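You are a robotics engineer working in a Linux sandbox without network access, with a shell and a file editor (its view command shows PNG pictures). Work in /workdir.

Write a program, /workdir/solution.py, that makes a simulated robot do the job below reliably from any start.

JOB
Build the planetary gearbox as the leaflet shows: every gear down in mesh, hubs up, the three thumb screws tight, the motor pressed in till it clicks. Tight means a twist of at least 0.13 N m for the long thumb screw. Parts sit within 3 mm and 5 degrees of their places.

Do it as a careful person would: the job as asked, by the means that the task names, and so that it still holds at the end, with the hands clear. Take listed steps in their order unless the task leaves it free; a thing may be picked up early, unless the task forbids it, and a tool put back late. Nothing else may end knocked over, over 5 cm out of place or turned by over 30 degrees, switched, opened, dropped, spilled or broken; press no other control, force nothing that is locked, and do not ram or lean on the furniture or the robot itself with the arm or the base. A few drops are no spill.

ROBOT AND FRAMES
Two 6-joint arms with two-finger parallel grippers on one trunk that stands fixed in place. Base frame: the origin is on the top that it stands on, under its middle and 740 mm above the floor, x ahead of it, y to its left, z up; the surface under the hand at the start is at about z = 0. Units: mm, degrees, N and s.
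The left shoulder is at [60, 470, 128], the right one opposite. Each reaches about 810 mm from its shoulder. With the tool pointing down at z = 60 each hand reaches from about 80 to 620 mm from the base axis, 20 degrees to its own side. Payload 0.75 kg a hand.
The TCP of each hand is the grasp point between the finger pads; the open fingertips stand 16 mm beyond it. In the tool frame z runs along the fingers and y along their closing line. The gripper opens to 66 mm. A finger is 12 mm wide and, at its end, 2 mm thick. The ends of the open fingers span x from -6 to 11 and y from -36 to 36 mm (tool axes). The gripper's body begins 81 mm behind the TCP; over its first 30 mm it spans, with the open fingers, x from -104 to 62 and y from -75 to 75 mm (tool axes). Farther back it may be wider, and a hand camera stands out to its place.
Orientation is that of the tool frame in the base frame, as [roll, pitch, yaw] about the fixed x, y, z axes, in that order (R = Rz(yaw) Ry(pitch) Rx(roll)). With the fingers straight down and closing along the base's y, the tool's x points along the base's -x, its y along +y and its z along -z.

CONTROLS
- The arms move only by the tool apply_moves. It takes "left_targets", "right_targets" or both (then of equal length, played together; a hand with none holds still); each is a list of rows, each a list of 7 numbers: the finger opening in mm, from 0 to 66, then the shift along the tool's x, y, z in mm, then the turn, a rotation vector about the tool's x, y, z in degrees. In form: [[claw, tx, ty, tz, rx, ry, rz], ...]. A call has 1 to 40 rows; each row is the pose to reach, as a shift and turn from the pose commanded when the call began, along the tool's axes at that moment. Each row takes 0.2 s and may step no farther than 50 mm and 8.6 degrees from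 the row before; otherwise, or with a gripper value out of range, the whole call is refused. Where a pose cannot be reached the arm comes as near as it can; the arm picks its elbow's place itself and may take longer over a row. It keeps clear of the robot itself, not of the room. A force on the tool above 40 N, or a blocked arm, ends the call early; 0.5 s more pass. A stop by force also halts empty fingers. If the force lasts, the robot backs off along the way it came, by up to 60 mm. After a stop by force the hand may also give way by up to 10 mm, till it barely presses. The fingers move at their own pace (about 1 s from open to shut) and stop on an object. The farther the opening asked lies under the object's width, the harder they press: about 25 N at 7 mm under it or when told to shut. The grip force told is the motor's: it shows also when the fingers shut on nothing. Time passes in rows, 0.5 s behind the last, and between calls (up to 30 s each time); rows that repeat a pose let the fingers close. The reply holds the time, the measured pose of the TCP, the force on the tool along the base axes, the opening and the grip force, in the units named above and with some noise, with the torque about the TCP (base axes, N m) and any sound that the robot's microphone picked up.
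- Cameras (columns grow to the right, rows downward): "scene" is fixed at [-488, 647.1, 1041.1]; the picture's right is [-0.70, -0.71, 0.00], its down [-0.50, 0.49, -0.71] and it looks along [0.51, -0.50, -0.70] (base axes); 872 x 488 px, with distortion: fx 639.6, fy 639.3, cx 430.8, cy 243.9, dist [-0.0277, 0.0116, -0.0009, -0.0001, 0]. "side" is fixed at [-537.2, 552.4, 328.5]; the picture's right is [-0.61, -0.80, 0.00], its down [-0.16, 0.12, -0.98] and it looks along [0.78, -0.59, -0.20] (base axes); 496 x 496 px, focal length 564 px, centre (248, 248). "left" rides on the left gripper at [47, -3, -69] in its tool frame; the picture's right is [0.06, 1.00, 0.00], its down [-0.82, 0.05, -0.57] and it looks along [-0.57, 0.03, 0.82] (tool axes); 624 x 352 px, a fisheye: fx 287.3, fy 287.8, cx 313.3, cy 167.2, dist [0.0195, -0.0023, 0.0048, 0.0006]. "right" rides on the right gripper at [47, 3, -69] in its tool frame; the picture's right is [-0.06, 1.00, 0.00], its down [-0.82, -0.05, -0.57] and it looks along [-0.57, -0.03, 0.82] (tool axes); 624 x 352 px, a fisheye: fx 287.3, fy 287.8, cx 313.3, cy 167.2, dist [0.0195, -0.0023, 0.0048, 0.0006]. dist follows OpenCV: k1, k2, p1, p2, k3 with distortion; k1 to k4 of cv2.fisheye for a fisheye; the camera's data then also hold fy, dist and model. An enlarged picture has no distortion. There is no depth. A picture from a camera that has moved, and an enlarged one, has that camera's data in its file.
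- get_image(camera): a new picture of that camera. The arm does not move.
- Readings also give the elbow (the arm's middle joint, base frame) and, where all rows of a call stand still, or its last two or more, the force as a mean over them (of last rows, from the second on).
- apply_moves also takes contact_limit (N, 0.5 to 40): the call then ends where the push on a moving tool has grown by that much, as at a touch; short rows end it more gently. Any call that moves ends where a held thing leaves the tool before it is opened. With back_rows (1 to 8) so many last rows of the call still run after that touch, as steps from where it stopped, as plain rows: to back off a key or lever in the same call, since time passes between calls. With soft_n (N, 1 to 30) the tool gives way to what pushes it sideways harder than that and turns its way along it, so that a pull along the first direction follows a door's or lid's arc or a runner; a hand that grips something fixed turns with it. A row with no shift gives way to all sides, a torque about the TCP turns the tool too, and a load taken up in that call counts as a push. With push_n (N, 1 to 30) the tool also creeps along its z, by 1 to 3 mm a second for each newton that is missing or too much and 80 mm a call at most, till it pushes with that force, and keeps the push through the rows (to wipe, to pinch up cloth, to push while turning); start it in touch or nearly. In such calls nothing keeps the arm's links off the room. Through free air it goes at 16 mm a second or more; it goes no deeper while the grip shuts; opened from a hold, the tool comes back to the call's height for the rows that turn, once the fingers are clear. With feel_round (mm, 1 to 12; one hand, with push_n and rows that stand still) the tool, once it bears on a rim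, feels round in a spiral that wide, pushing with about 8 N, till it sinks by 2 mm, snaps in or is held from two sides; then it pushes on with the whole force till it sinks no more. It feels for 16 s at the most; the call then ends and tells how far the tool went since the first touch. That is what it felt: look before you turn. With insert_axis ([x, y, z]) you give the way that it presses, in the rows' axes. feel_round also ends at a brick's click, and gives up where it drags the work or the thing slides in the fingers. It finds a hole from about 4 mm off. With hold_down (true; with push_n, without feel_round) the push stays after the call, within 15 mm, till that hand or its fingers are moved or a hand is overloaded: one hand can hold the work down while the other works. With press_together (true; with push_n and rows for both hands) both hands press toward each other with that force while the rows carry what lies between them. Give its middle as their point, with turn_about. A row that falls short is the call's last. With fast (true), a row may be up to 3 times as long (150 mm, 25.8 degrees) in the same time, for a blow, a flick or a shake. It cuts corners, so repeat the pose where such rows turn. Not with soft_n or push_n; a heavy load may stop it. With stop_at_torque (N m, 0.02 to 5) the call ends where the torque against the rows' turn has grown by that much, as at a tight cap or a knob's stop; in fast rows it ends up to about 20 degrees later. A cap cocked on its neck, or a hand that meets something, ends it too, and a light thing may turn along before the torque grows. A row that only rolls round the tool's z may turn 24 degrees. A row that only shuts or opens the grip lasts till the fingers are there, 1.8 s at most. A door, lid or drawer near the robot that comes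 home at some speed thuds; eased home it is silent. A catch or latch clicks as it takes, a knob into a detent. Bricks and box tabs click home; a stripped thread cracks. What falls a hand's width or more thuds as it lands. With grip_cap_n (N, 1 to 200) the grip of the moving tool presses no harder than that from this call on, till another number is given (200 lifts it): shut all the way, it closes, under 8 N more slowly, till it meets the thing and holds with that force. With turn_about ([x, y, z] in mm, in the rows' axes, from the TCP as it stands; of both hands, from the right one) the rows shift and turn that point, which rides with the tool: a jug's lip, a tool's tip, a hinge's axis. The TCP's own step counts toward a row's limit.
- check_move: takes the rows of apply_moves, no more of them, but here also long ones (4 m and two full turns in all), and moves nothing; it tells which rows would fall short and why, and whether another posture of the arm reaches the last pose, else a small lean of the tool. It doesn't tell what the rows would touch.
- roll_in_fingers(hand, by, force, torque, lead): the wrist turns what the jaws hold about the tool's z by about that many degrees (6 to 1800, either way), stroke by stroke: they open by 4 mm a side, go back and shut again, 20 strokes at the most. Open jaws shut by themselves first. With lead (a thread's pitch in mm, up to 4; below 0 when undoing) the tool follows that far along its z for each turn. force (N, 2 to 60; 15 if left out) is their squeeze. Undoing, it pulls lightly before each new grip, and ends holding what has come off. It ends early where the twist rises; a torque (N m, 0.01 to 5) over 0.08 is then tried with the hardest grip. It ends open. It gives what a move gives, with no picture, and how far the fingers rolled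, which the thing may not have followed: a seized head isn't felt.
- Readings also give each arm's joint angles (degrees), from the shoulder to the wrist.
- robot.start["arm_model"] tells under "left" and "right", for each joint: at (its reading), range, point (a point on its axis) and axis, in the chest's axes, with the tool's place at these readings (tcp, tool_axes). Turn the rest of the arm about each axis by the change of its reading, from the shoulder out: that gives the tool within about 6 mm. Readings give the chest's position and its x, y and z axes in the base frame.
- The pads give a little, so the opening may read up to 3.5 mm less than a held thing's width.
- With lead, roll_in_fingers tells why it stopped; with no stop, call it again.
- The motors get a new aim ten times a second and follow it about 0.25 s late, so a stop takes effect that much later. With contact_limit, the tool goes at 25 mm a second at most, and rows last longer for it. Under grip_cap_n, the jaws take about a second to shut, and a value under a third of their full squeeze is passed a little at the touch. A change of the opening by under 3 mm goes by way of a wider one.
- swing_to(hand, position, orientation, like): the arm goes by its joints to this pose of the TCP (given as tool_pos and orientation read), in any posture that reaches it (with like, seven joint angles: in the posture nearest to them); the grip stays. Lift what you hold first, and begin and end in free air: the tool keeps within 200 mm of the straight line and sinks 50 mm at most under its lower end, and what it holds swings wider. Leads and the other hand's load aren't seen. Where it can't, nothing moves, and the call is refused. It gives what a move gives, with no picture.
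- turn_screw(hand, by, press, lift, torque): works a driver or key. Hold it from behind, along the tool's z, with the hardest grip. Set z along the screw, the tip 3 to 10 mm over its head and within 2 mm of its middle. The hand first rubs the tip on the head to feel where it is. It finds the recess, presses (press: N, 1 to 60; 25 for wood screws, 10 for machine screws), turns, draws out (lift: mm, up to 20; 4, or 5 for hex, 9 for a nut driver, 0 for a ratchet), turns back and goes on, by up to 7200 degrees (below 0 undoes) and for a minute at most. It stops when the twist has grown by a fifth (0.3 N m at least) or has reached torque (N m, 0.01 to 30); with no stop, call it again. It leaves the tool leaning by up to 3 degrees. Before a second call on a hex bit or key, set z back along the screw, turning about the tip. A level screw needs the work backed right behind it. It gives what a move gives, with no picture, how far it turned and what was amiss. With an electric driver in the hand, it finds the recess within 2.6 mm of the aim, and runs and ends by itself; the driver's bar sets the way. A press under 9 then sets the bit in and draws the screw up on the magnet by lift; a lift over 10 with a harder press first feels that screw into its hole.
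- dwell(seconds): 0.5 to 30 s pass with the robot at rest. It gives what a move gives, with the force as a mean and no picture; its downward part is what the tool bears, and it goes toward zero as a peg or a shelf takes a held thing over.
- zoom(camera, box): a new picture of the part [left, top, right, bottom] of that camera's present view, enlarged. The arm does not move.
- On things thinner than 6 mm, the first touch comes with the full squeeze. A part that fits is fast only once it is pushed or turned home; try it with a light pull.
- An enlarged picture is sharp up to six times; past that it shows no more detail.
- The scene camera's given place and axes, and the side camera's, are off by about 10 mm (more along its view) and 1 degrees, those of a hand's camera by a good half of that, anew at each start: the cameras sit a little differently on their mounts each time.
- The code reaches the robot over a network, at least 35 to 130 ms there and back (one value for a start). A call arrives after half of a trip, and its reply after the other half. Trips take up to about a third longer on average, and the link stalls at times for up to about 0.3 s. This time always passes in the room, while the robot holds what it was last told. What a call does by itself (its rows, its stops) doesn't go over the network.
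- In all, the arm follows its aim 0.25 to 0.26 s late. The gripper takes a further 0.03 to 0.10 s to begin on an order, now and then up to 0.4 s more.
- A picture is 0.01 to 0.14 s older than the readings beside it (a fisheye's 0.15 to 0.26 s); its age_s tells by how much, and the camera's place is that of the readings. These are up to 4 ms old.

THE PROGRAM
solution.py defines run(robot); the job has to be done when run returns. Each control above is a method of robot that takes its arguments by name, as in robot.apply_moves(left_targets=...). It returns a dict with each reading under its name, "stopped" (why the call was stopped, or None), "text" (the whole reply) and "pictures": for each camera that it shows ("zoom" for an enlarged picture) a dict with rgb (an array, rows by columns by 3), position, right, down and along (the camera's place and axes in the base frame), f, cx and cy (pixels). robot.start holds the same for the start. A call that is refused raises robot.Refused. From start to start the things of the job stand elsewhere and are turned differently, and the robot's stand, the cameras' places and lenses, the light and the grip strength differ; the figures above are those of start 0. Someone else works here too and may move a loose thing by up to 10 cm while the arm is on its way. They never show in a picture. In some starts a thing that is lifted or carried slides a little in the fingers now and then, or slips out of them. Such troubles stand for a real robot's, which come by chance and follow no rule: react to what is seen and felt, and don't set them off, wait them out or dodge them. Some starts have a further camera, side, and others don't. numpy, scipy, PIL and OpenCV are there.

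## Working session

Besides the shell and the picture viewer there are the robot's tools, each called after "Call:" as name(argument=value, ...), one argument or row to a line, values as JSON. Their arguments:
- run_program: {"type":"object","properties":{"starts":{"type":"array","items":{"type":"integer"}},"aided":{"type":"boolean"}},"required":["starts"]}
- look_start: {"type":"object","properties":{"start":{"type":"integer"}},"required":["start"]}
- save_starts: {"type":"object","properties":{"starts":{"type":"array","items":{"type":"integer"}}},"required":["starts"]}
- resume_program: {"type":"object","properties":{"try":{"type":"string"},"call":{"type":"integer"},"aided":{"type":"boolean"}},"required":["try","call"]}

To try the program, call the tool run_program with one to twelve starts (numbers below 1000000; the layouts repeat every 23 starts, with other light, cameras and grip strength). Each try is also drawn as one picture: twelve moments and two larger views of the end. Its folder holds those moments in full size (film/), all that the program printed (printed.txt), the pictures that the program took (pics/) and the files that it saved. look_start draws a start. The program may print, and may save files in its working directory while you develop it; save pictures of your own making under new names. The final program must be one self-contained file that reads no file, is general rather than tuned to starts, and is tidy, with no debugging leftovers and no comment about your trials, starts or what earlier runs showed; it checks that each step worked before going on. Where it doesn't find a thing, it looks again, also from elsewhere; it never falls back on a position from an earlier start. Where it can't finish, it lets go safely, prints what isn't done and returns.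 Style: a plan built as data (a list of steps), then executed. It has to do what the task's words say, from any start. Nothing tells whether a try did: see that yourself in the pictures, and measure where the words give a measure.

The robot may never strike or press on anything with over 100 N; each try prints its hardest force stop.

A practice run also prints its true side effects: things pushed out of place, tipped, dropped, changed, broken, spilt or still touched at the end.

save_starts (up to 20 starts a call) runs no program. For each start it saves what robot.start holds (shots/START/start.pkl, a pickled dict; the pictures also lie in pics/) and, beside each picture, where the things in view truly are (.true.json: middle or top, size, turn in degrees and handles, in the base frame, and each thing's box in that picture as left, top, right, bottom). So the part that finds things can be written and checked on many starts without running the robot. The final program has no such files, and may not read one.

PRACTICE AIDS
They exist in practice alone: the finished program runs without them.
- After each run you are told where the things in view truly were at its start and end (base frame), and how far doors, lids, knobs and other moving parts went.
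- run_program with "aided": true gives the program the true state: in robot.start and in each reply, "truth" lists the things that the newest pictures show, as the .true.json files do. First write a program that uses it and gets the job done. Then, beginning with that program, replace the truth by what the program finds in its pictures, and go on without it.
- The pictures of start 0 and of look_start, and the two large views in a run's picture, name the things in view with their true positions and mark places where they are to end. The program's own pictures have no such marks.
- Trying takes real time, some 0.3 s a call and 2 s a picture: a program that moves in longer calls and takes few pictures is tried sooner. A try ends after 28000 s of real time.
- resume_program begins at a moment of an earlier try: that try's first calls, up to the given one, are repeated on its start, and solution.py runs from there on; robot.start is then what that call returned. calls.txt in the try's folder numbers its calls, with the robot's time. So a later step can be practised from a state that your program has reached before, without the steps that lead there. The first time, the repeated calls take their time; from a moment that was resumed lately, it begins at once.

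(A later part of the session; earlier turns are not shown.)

View /workdir/view/m1.png

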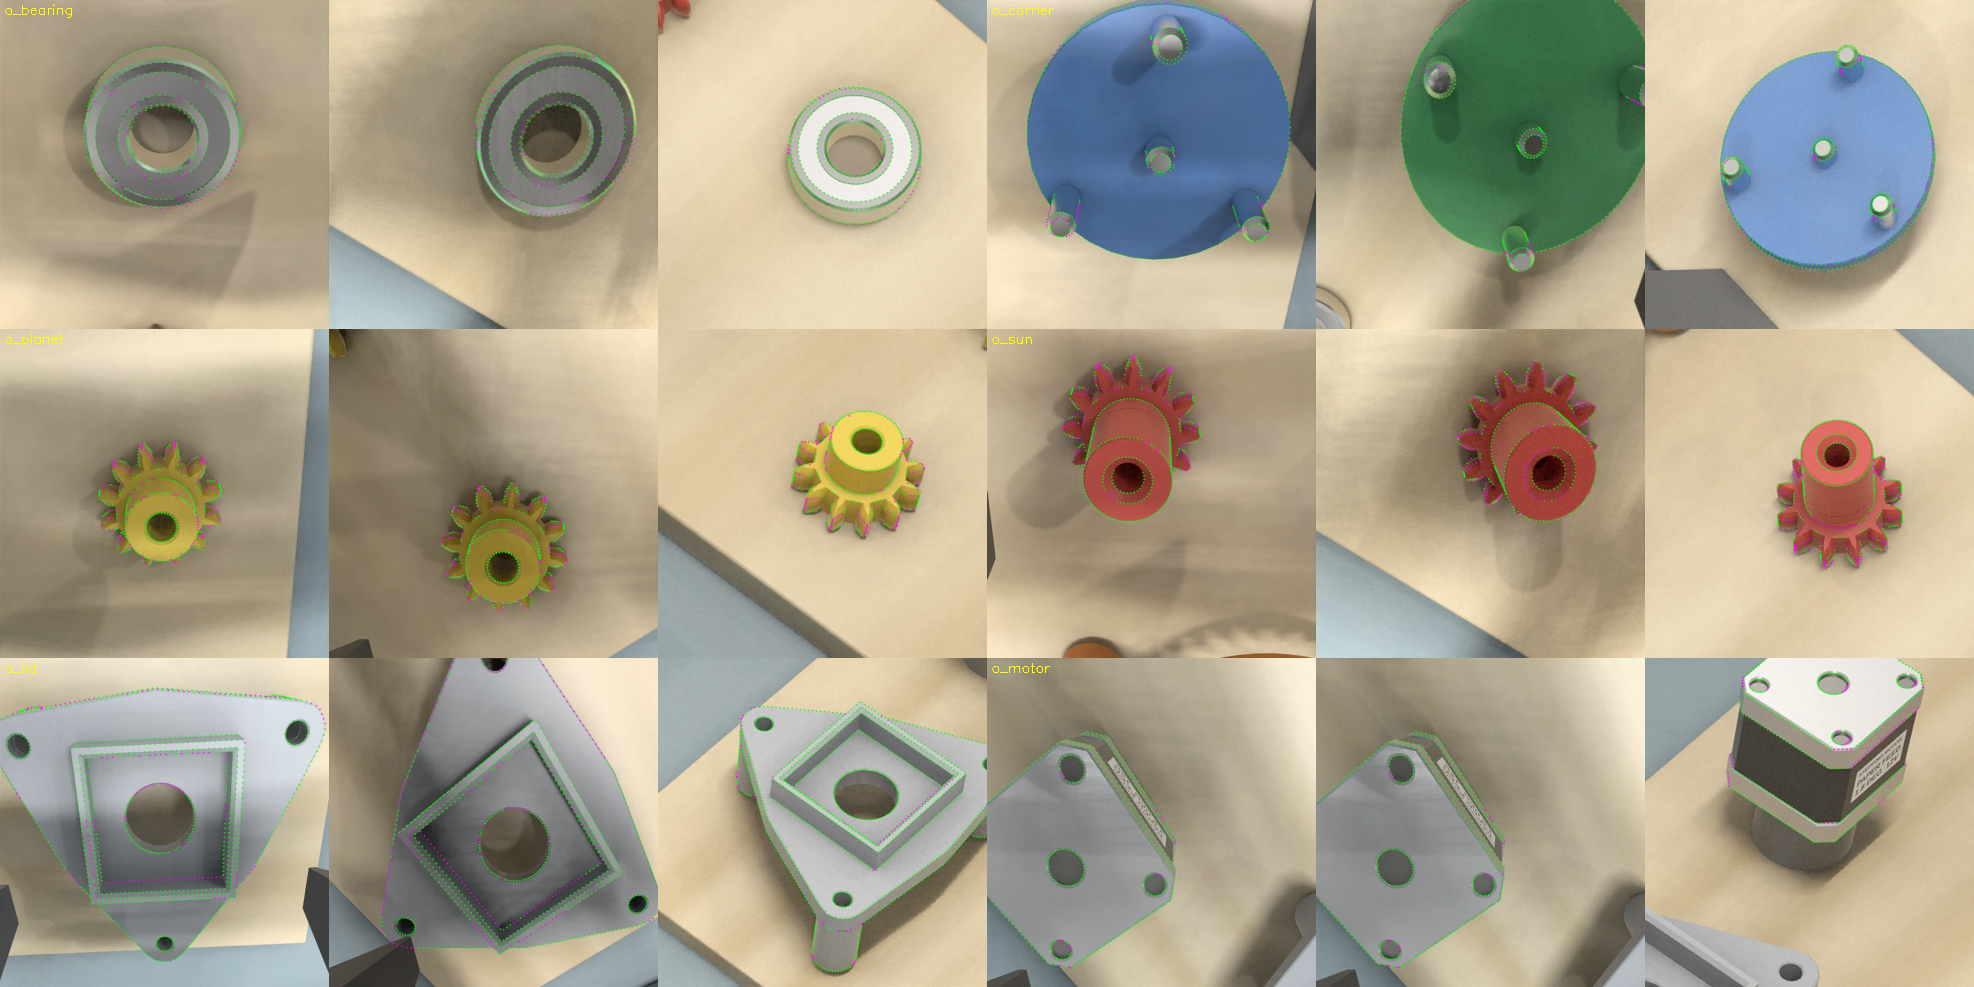

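View /workdir/view/m2.png

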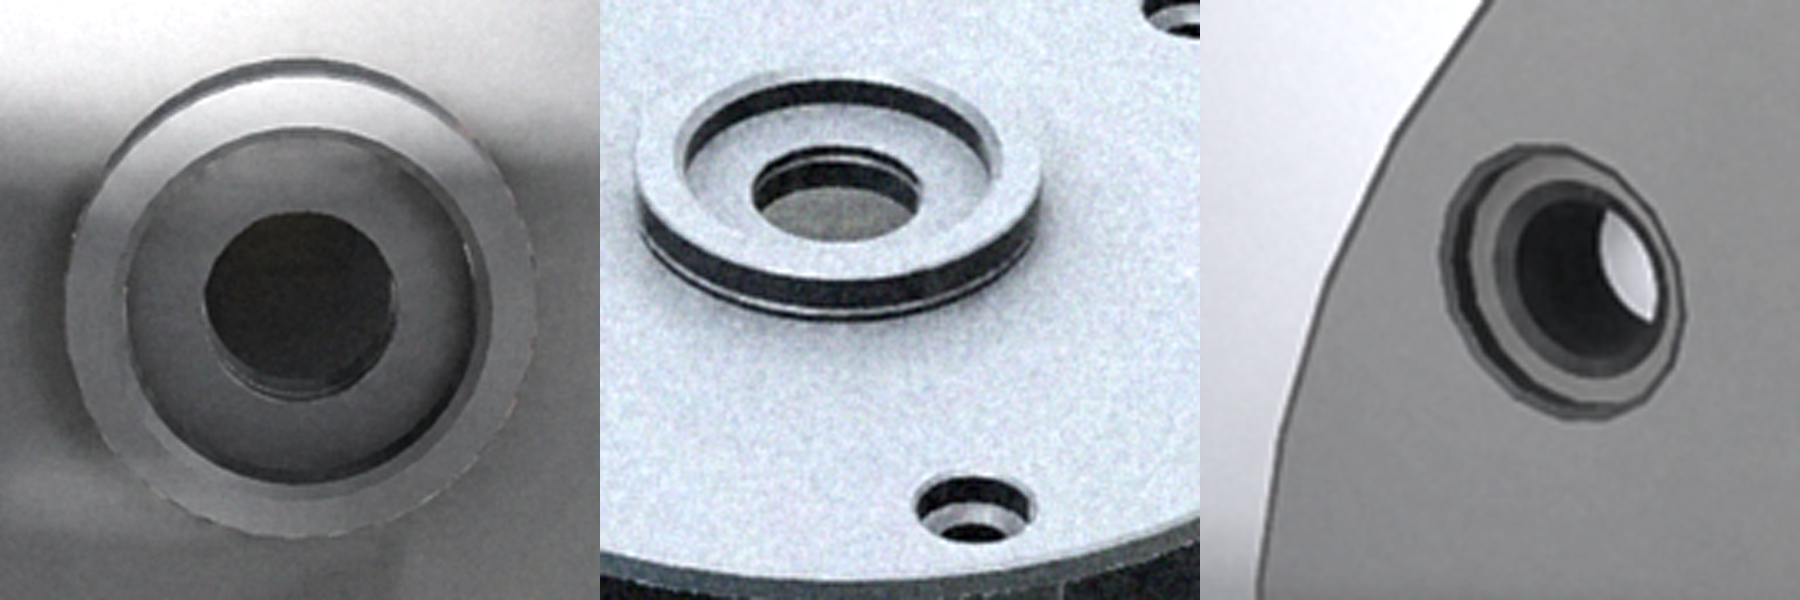

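```bash
cd /workdir; ls; ls src dev runs; wc -l src/*.py dev/*.py; cat src/00_head.py src/10_shape.py
```

```text
dev
pics
runs
shots
solution.py
src
start0
view
dev:
a.py
an1.py
an2.py
base0.py
base1.py
dims.json
eng.py
metro.py
models.py
mont.py

runs:
003_start2
004_start0
005_start0
005_start1
005_start2
006_start0
006_start1
007_start1
007_start2

src:
00_head.py
10_shape.py
30_view.py
   82 src/00_head.py
   80 src/10_shape.py
  173 src/30_view.py
   16 dev/a.py
    8 dev/an1.py
   16 dev/an2.py
   24 dev/base0.py
   95 dev/base1.py
   18 dev/eng.py
   53 dev/metro.py
   86 dev/models.py
    9 dev/mont.py
  660 total
"""Builds the planetary gearbox of the leaflet with two arms and their hand cameras.

Every part is known as a wire model. Fitting these models to enlarged hand-camera pictures tells
where the parts lie, how a part sits in the fingers and how the arm's readings differ from the truth.
"""
import math
from dataclasses import dataclass, field

import cv2
import numpy as np
from scipy.spatial import ConvexHull
from scipy.spatial.transform import Rotation

inv = np.linalg.inv
norm = np.linalg.norm


# ---------------------------------------------------------------- rigid motions (mm, radians)

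def turn(vector):
    return cv2.Rodrigues(np.asarray(vector, float))[0]


def turn_vector(R):
    return Rotation.from_matrix(R).as_rotvec()


def pose(R=None, p=(0, 0, 0)):
    T = np.eye(4)
    if R is not None:
        T[:3, :3] = R
    T[:3, 3] = p
    return T


def flat(x=0.0, y=0.0, z=0.0, yaw=0.0):
    """An upright pose; the yaw is in degrees."""
    return pose(turn([0, 0, math.radians(yaw)]), (x, y, z))


def yaw_of(T):
    return math.degrees(math.atan2(T[1, 0] - T[0, 1], T[0, 0] + T[1, 1]))


def tilt_of(T):
    return math.degrees(math.acos(min(1.0, max(-1.0, T[2, 2]))))


def wrap(angle, period=360.0):
    return (angle + period / 2) % period - period / 2


def twist(v):
    """The small motion with the shift v[:3] and the rotation vector v[3:]."""
    return pose(turn(v[3:]), v[:3])


def untwist(T):
    return np.r_[T[:3, 3], turn_vector(T[:3, :3])]


def carry(T, points):
    return np.asarray(points, float) @ T[:3, :3].T + T[:3, 3]


def polar(radius, degrees):
    return radius * math.cos(math.radians(degrees)), radius * math.sin(math.radians(degrees))


def spread(shift, tilt, yaw):
    """A covariance for a small motion, from deviations in mm and degrees."""
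    return np.diag(np.r_[np.broadcast_to(shift, 3), np.radians(np.broadcast_to(tilt, 2)), math.radians(yaw)] ** 2)


def adjoint(T):
    """Maps a small motion given in a frame into the frame in which that frame has the pose T."""
    R, (x, y, z) = T[:3, :3], T[:3, 3]
    A = np.zeros((6, 6))
    A[:3, :3] = A[3:, 3:] = R
    A[:3, 3:] = np.array([[0, -z, y], [z, 0, -x], [-y, x, 0]]) @ R
    return A


# ---------------------------------------------------------------- wire models

class Shape:
    """The edges of a part as points with tangents, and the simple solids that hide what lies behind them."""

    def __init__(self, spacing, period=0.0, colour=None):
        self.spacing, self.period, self.colour = spacing, period, colour
        self.points, self.tangents, self.paint = np.zeros((0, 3)), np.zeros((0, 3)), np.zeros((0, 3))
        self.posts, self.tubes, self.blocks = [], [], []

    def _add(self, points, tangents):
        self.points, self.tangents = np.vstack([self.points, points]), np.vstack([self.tangents, tangents])

    def circle(self, r, z, at=(0, 0), arc=(0, 360)):
        span = math.radians(arc[1] - arc[0])
        n = max(round(r * span / self.spacing), math.ceil(2.5 * span))
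        a = math.radians(arc[0]) + span * (np.arange(n) + 0.5) / n
        self._add(np.c_[at[0] + r * np.cos(a), at[1] + r * np.sin(a), np.full(n, z)],
                  np.c_[-np.sin(a), np.cos(a), np.zeros(n)])

    def line(self, a, b):
        a, b = np.array(a, float), np.array(b, float)
        n = max(1, round(norm(b - a) / self.spacing))
        self._add(a + np.outer((np.arange(n) + 0.5) / n, b - a), np.tile((b - a) / norm(b - a), (n, 1)))

    def outline(self, corners, z):
        for a, b in zip(corners, [*corners[1:], corners[0]]):
            self.line([*a, z], [*b, z])

    def tube(self, r, z0, z1, bore=0.0, at=(0, 0), sides=True):
        self.tubes.append((*at, bore, r, z0, z1))
        if sides:
            self.posts.append((*at, r, z0 + 0.6, z1 - 0.6))

    def block(self, corners):
        planes = ConvexHull(corners).equations
        self.blocks.append(planes[np.unique(planes.round(4), axis=0, return_index=True)[1]])

    def prism(self, corners, z0, z1):
        self.block([[*c, z] for c in corners for z in (z0, z1)])

    def painted(self, r, z, at=(0, 0), n=12):
        """Marks a ring of spots that show the part's colour."""
        self.paint = np.vstack([self.paint, [[*np.add(at, polar(r, 360 * (i + 0.5) / n)), z] for i in range(n)]])

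    def edges(self, eye):
        """All edge points and their tangents, with the flanks of the round posts as seen from the eye."""
        points, tangents = [self.points], [self.tangents]
        for x, y, r, z0, z1 in self.posts:
            away = math.hypot(eye[0] - x, eye[1] - y)
            n = max(1, round((z1 - z0) / self.spacing / 1.5))
            for side in (-1, 1):
                a = math.atan2(eye[1] - y, eye[0] - x) + side * math.acos(min(1.0, r / away))
                points.append(np.c_[np.full(n, x + r * math.cos(a)), np.full(n, y + r * math.sin(a)),
                                    z0 + (z1 - z0) * (np.arange(n) + 0.5) / n])
                tangents.append(np.tile([0, 0, 1.0], (n, 1)))
        return np.vstack(points), np.vstack(tangents)

    def hides(self, points, eye, margin):
        """Which points the solids, grown by the margin, hide from the eye."""
        ray = eye - points
        ray[np.abs(ray) < 1e-9] = 1e-9
        hidden = np.zeros(len(points), bool)
        if self.tubes:
            x, y, bore, r, z0, z1 = np.array(self.tubes).T[:, :, None]
            ta, tb = (z0 - margin - points[:, 2]) / ray[:, 2], (z1 + margin - points[:, 2]) / ray[:, 2]
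            t0, t1 = np.maximum(np.minimum(ta, tb), 0), np.minimum(np.maximum(ta, tb), 1)
            px, py, dx, dy = points[:, 0] - x, points[:, 1] - y, ray[:, 0], ray[:, 1]
            nearest = np.clip(-(px * dx + py * dy) / (dx * dx + dy * dy), t0, t1)
            least, first, last = (np.hypot(px + t * dx, py + t * dy) for t in (nearest, t0, t1))
            in_wall = (bore == 0) | (np.maximum(first, last) > bore - margin)
            hidden |= ((t0 < t1) & (least < r + margin) & in_wall).any(0)
        for planes in self.blocks:
            gap, rate = points @ planes[:, :3].T + planes[:, 3] - margin, ray @ planes[:, :3].T
            t = -gap / np.where(np.abs(rate) < 1e-9, 1e-9, rate)
            enter = np.where(rate < -1e-9, t, 0).max(1).clip(0)
            hidden |= enter < np.where(rate >= -1e-9, t, 1).min(1).clip(None, 1)
        return hidden
```

```bash
cd /workdir; cat src/30_view.py dev/base1.py dev/eng.py
```

```text
# ---------------------------------------------------------------- fitting models to a picture

@dataclass
class Fit:
    """A part's pose in the camera's frame, with what the picture tells about a small motion of the part."""
    T: np.ndarray
    information: np.ndarray
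    score: float
    count: int


class View:
    """One undistorted picture, with its edge and colour maps."""

    def __init__(self, picture):
        self.f, self.centre = picture["f"], np.array([picture["cx"], picture["cy"]])
        self.rgb = picture["rgb"].astype(np.float32)
        self.size = np.array(self.rgb.shape[1::-1])
        self.tensor = self._edge_tensor(self.rgb)
        self._coarse, self._colours = {}, {}

    @staticmethod
    def _edge_tensor(rgb, blur=0.9):
        """Gradients of brightness and colour, scaled so that a faint but clear edge has a strength near one."""
        smooth = cv2.GaussianBlur(rgb, (0, 0), blur)
        level = cv2.GaussianBlur(rgb.mean(2), (0, 0), 8) + 25
        mix = np.float32([[0.33, 0.34, 0.33], [0.5, -0.5, 0], [0.25, 0.25, -0.5]])
        channels = smooth @ mix.T
        gx, gy = (cv2.Scharr(channels, -1, *d, scale=1 / 32) / level[..., None] for d in ((1, 0), (0, 1)))
        tensor = np.dstack([(gx * gx).sum(2), (gx * gy).sum(2), (gy * gy).sum(2)])
        grain = math.sqrt(np.median(tensor[::3, ::3, 0] + tensor[::3, ::3, 2]))
        return tensor / max(2.5 * grain, 0.012) ** 2

    @staticmethod
    def _across(tensor, nx, ny):
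        """The strength of an edge across the direction (nx, ny), and the share of the gradient in it."""
        along = tensor[..., 0] * nx * nx + 2 * tensor[..., 1] * nx * ny + tensor[..., 2] * ny * ny
        along = np.maximum(along, 0)
        return np.sqrt(along), along / (tensor[..., 0] + tensor[..., 2] + 1e-9)

    def coarse(self, step):
        """For eight directions, how much of an edge lies near each pixel of the picture shrunk by the step."""
        if step not in self._coarse:
            small = cv2.resize(self.rgb, None, fx=1 / step, fy=1 / step, interpolation=cv2.INTER_AREA)
            tensor, maps = self._edge_tensor(small, 0.5), []
            for a in np.arange(8) * math.pi / 8:
                strength, share = self._across(tensor, math.cos(a), math.sin(a))
                maps.append(cv2.GaussianBlur(strength / (strength + 2.5) * share ** 4, (0, 0), 0.8))
            self._coarse[step] = np.array(maps, np.float32)
        return self._coarse[step]

    def colour(self, name):
        """Where the picture shows that colour, from 0 to 1."""
        if name not in self._colours:
            hue, saturation, value = cv2.split(cv2.cvtColor(cv2.GaussianBlur(self.rgb, (0, 0), 1) / 255, cv2.COLOR_RGB2HSV))
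            self._colours[name] = COLOURS[name](hue, saturation, value).astype(np.float32)
        return self._colours[name]

    def project(self, points):
        return points[..., :2] / np.maximum(points[..., 2:], 1.0) * self.f + self.centre

    def inside(self, pixels, border=3):
        return ((pixels > border) & (pixels < self.size - 1 - border)).all(-1)

    def ray(self, pixel):
        return np.r_[(np.asarray(pixel) - self.centre) / self.f, 1.0]

    def unhidden(self, shape, T, points, others, margin=0.5):
        """Which of the shape's points neither it nor the other things (shape, pose) hide."""
        clear = ~shape.hides(points, inv(T)[:3, 3], -0.12)
        for other, place, *grown in others:
            back = inv(place)
            clear[clear] = ~other.hides(carry(back @ T, points[clear]), back[:3, 3], grown[0] if grown else margin)
        return clear

    def normals(self, T, points, tangents):
        """Pixels and unit normals of edge points, and how long a unit of their tangents appears."""
        inner = carry(T, points)
        pixels = self.project(inner)
        along = (self.project(inner + 0.1 * tangents @ T[:3, :3].T) - pixels) * inner[:, 2:] / (0.1 * self.f)
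        length = norm(along, axis=1) + 1e-9
        return pixels, np.c_[-along[:, 1], along[:, 0]] / length[:, None], length

    def samples(self, shape, T, others, border=3):
        """The edge points of the shape that show in the picture: their indices, the points and the tangents."""
        points, tangents = shape.edges(inv(T)[:3, 3])
        pixels, _, length = self.normals(T, points, tangents)
        keep = np.flatnonzero(self.inside(pixels, border) & (length > 0.2) & (carry(T, points)[:, 2] > 20))
        keep = keep[self.unhidden(shape, T, points[keep], others)]
        return keep, points[keep], tangents[keep]

    def candidates(self, pixels, normals, reach):
        """The edges along each normal: their offsets in pixels and their weights."""
        steps = np.arange(-reach - 1, reach + 1.1, 0.7)
        spots = pixels[:, None] + steps[:, None] * normals[:, None]
        side = np.c_[normals[:, 1], -normals[:, 0]][:, None]
        tensor = sum(cv2.remap(self.tensor, (spots + k * side).astype(np.float32), None, cv2.INTER_LINEAR)
                     for k in (-1.2, 0, 1.2)) / 3
        strength, share = self._across(tensor, normals[:, :1], normals[:, 1:])
        before, here, after = strength[:, :-2], strength[:, 1:-1], strength[:, 2:]
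        weight = ((here > before) & (here >= after)) * here ** 2 / (here ** 2 + 1.5) * share[:, 1:-1] ** 4
        weight *= 0.75 + 0.25 * here / (here + 6)
        offset = steps[1:-1] + 0.35 * (before - after) / np.minimum(before - 2 * here + after, -1e-9)
        best = np.argsort(-weight, axis=1)[:, :max(3, int(reach) // 2 + 1)]
        return np.take_along_axis(offset, best, 1).clip(-99, 99), np.take_along_axis(weight, best, 1)

    def slopes(self, T, points, normals):
        """How far each point moves along its normal (pixels) for a small motion of the part in its own frame."""
        inner = carry(T, points)
        depth = inner[:, 2:]
        push = np.c_[normals, -(normals * inner[:, :2]).sum(1, keepdims=True) / depth] * self.f / depth @ T[:3, :3]
        return np.c_[push, np.cross(points, push)]

    def fit(self, shape, T, covariance, others=(), start=None, reaches=(9, 4, 3)):
        """Draws the model onto the edges. T and the covariance (of a motion in the part's frame) are the prior."""
        prior, stiffness = T, inv(covariance)
        T = T if start is None else start
        information, score, points = np.zeros((6, 6)), 0.0, ()
        for reach in reaches:
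            _, points, tangents = self.samples(shape, T, others)
            if len(points) < 12:
                return Fit(T, np.zeros((6, 6)), 0.0, len(points))
            pixels, normals, _ = self.normals(T, points, tangents)
            offset, weight = self.candidates(pixels, normals, reach)
            J = self.slopes(T, points, normals)
            base = untwist(inv(prior) @ T)
            worth = min(1.0, 150 / len(points))
            moves = self._starts(J, covariance, reach) if reach > 4 else np.zeros((1, 6))
            for width in np.geomspace(max(reach / 4, 1.0), 0.8, 7):
                miss = offset - (moves @ J.T)[..., None]
                near = weight * np.exp(-0.5 * (miss / width) ** 2)
                total = near.sum(2)
                trust = worth / (total + 0.15) / (1.2 * width) ** 2
                H = np.einsum("kn,ni,nj->kij", trust * total, J, J, optimize=True)
                pull = (trust * (near * miss).sum(2)) @ J - (base + moves) @ stiffness
                moves = moves + np.linalg.solve(H + stiffness, pull[..., None])[..., 0]
            scores = (weight * np.exp(-0.5 * (offset - (moves @ J.T)[..., None]) ** 2)).max(2).mean(1)
            cost = 0.5 * ((base + moves) @ stiffness * (base + moves)).sum(1)
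            best = np.argmax(scores - 0.004 * cost)
            T, information, score = T @ twist(moves[best]), H[best], scores[best]
        return Fit(T, information, float(score), len(points))

    @staticmethod
    def _starts(J, covariance, reach, count=20):
        """First guesses, spread over the motions that the prior allows and that stay within the reach."""
        allowed = inv(inv(covariance) + J.T @ J / len(J) / (0.3 * reach) ** 2)
        draws = np.random.default_rng(0).standard_normal((count, 6)) @ np.linalg.cholesky((allowed + allowed.T) / 2).T
        return np.vstack([np.zeros(6), draws, -draws])

    def slide(self, shape, guesses, reach, others=(), step=2, keep=3):
        """Slides each guessed pose over the picture by up to the reach (pixels); gives the best matches."""
        r = max(1, int(reach / step))
        maps = np.pad(self.coarse(step), ((0, 0), (2 * r + 2, 2 * r + 2), (2 * r + 2, 2 * r + 2)))
        found = []
        for T in guesses:
            _, points, tangents = self.samples(shape, T, others, border=-reach)
            if len(points) < 12:
                continue
            thin = max(1, len(points) // 220)
            pixels, normals, _ = self.normals(T, points[::thin], tangents[::thin])
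            bins = np.rint(np.arctan2(normals[:, 1], normals[:, 0]) * 8 / math.pi).astype(int) % 8
            cells = np.rint((pixels + 0.5) / step - 0.5).astype(int) + r + 2
            cells = cells.clip(0, np.array(maps.shape[:0:-1]) - 2 * r - 1)
            total = sum(maps[b, y:y + 2 * r + 1, x:x + 2 * r + 1] for b, (x, y) in zip(bins, cells)) / len(bins)
            middle = carry(T, points.mean(0))
            for _ in range(2):
                y, x = np.unravel_index(total.argmax(), total.shape)
                shift = np.r_[(np.array([x, y]) - r) * step * middle[2] / self.f, 0]
                found.append((float(total[y, x]), pose(p=shift) @ T))
                total[max(0, y - 3):y + 4, max(0, x - 3):x + 4] = 0
        return [T for _, T in sorted(found, key=lambda item: -item[0])[:keep]]

import time, math, pickle
import numpy as np, cv2
from scipy.spatial.transform import Rotation as Rot
np.set_printoptions(precision=2, suppress=True, linewidth=200)
def rot(e): return Rot.from_euler('xyz', e, degrees=True).as_matrix()
def down(yaw=0, lean=0): return rot([0,0,yaw]) @ rot([0,lean,0]) @ rot([180,0,180])
def expm(v): return cv2.Rodrigues(np.asarray(v,float))[0]
def logm(R): return Rot.from_matrix(R).as_rotvec()
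def pose(R,p):
    T=np.eye(4); T[:3,:3]=R; T[:3,3]=p; return T
inv=np.linalg.inv
J6=[0,1,3,4,5,6]
class Kin:
    def __init__(s,start,side):
        m=start['arm_model'][side]
        s.at=np.radians(m['at'])[J6]; s.pt=np.array(m['point'])[J6]+start['chest position']; ax=np.array(m['axis'])[J6]
        s.ax=ax/np.linalg.norm(ax,axis=1)[:,None]
        s.T0=pose(Rot.from_matrix(np.array(m['tool_axes']).T).as_matrix(),np.array(m['tcp'])+start['chest position'])
        s.lim=np.radians(m['range'])[J6]
    def fk(s,q,jac=False):
        T=np.eye(4); A=[];P=[]
        for a,p,d in zip(s.ax,s.pt,q-s.at):
            A.append(T[:3,:3]@a); P.append(T[:3,:3]@p+T[:3,3])
            R=expm(a*d); T=T@pose(R,p-R@p)
        T=T@s.T0
        if not jac: return T
        A=np.array(A);P=np.array(P)
        return T,np.vstack([np.cross(A,T[:3,3]-P).T,A.T])
    def ik(s,T,q):
        q=q.copy()
        for _ in range(40):
            C,J=s.fk(q,True)
            e=np.r_[T[:3,3]-C[:3,3],logm(T[:3,:3]@C[:3,:3].T)]
            d=np.linalg.solve(J,e); n=np.abs(d).max()
            q+=d*min(1,0.3/max(n,1e-12))
            if n<1e-7: break
        return q
class Arm:
    def __init__(s, robot, side):
        s.r=robot; s.side=side; s.last=robot.start; s.w=66.; s.k=Kin(robot.start,side); s.log=[]
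        s.C=pose(down(),s.p)
    @property
    def p(s): return np.array(s.last[s.side+'_tool_pos'])
    @property
    def R(s): return rot(s.last[s.side+'_orientation'])
    @property
    def T(s): return pose(s.R,s.p)
    @property
    def qr(s): return np.radians(s.last[s.side+'_joint angles'])[J6]
    @property
    def q(s): return s.k.ik(s.T,s.qr)
    def send(s,Ts,**k):
        rows=[]
        for T in Ts:
            D=inv(s.C)@T; rows.append([float(v) for v in [s.w,*D[:3,3],*np.degrees(logm(D[:3,:3]))]])
        s.last=s.r.apply_moves(**{s.side+'_targets':rows}, **k); s.C=Ts[-1]; s.rec(); return s.last
    def rec(s,tag=''):
        s.log.append(dict(tag=tag,C=s.C.copy(),**{k:v for k,v in s.last.items() if k not in('pictures','text')}))
    def go(s,p,R,step=40,hold=0,**k):
        d=np.array(p)-s.C[:3,3]; rv=logm(R@s.C[:3,:3].T)
        n=max(1,int(math.ceil(max(np.linalg.norm(d)/step,np.degrees(np.linalg.norm(rv))/8))))
        Ts=[pose(expm(rv*i/n)@s.C[:3,:3],s.C[:3,3]+d*i/n) for i in range(1,n+1)]
        return s.send(Ts+[Ts[-1]]*hold,**k)
    def swing(s,p,R):
        s.last=s.r.swing_to(hand=s.side,position=[float(v) for v in p],orientation=[float(v) for v in Rot.from_matrix(R).as_euler('xyz',degrees=True)]); s.C=pose(R,p); s.rec('swing')
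    def tau(s):
        J=s.k.fk(s.q,True)[1]; l=s.last
        return J.T@np.r_[np.array(l[s.side+'_contact_force'])/1000,l[s.side+'_torque']]
    def show(s,tag=''):
        l=s.last; qc=s.k.ik(s.C,s.qr)
        print(tag,l['t'],s.p,'qc',np.degrees(qc),'c-q',np.degrees(qc-s.q),'tau',s.tau(),l['stopped'])
    def shot(s,name,box):
        r=s.r.zoom(camera=s.side,box=box); p=dict(r['pictures']['zoom']); p['T']=s.T; p['q']=s.qr; p['C']=s.C; p['width']=s.last[s.side+'_width']
        pickle.dump(p,open(name+'.pkl','wb')); return p
def fish(c,u,v):
    r=math.hypot(u,v); t=math.atan(r); k=c['dist']; td=t*(1+k[0]*t**2+k[1]*t**4+k[2]*t**6+k[3]*t**8); s=td/max(r,1e-9)
    return c['cx']+c['f']*u*s, c['cy']+c['fy']*v*s
def handcam(robot,a):
    c=robot.start['pictures'][a.side]
    T0=pose(rot(robot.start[a.side+'_orientation']),robot.start[a.side+'_tool_pos'])
    return inv(T0)@pose(np.array([c['right'],c['down'],c['along']]).T,c['position'])
def peek(robot,a,name,P,half):
    c=robot.start['pictures'][a.side]; x=inv(a.T@handcam(robot,a))@np.r_[P,1]
    u,v,h=x[0]/x[2],x[1]/x[2],half/x[2]
    l=fish(c,u-h,v); r=fish(c,u+h,v); y=(l[1]+r[1])/2
    box=[l[0],y-10,r[0],y+10]
    try: p=a.shot(name,[float(b) for b in box])
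    except robot.Refused as e: print(name,'refused',box,e); return
    cv2.imwrite(name+'.png',p['rgb'][...,::-1])
def scene(robot,name,P,half,cam='scene'):
    c=robot.start['pictures'][cam]; x=np.array([c['right'],c['down'],c['along']])@(np.array(P)-c['position'])
    u=c['cx']+c['f']*x[0]/x[2]; v=c['cy']+c['f']*x[1]/x[2]; h=half*c['f']/x[2]
    try: p=dict(robot.zoom(camera=cam,box=[u-h,v-h,u+h,v+h])['pictures']['zoom'])
    except robot.Refused as e: print(name,'refused',e); return
    pickle.dump(p,open(name+'.pkl','wb')); cv2.imwrite(name+'.png',p['rgb'][...,::-1])
import pickle,glob,sys,time,json
for f in ('00_head','10_shape','30_view'): exec(open(f'/workdir/src/{f}.py').read())
np.set_printoptions(precision=2,suppress=True,linewidth=200)
def campose(p): 
    return pose(Rotation.from_matrix(np.array([p['right'],p['down'],p['along']]).T).as_matrix(),p['position'])
def overlay(v,items,sc=1.5,gam=.7):
    im=cv2.resize((255*(v.rgb/v.rgb.max())**gam).astype('uint8')[...,::-1],None,fx=sc,fy=sc,interpolation=cv2.INTER_CUBIC)
    for shape,T,others in items:
        _,P,t=v.samples(shape,T,others)
        if len(P)<2: continue
        px,n,_=v.normals(T,P,t); off,w=v.candidates(px,n,3); g=(w*np.exp(-.5*off**2)).max(1)
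        for p,gg in zip((px+.5)*sc-.5,g): cv2.circle(im,(int(p[0]*8),int(p[1]*8)),8,(0,255,0) if gg>.35 else (255,0,255),-1,cv2.LINE_AA,3)
    return im
def sheet(ims,name,cols=3):
    h=max(i.shape[0] for i in ims); w=max(i.shape[1] for i in ims)
    ims=[cv2.copyMakeBorder(i,0,h-i.shape[0],0,w-i.shape[1],cv2.BORDER_CONSTANT) for i in ims]
    while len(ims)%cols: ims.append(np.zeros_like(ims[0]))
    cv2.imwrite(name,np.vstack([np.hstack(ims[i:i+cols]) for i in range(0,len(ims),cols)]))
```

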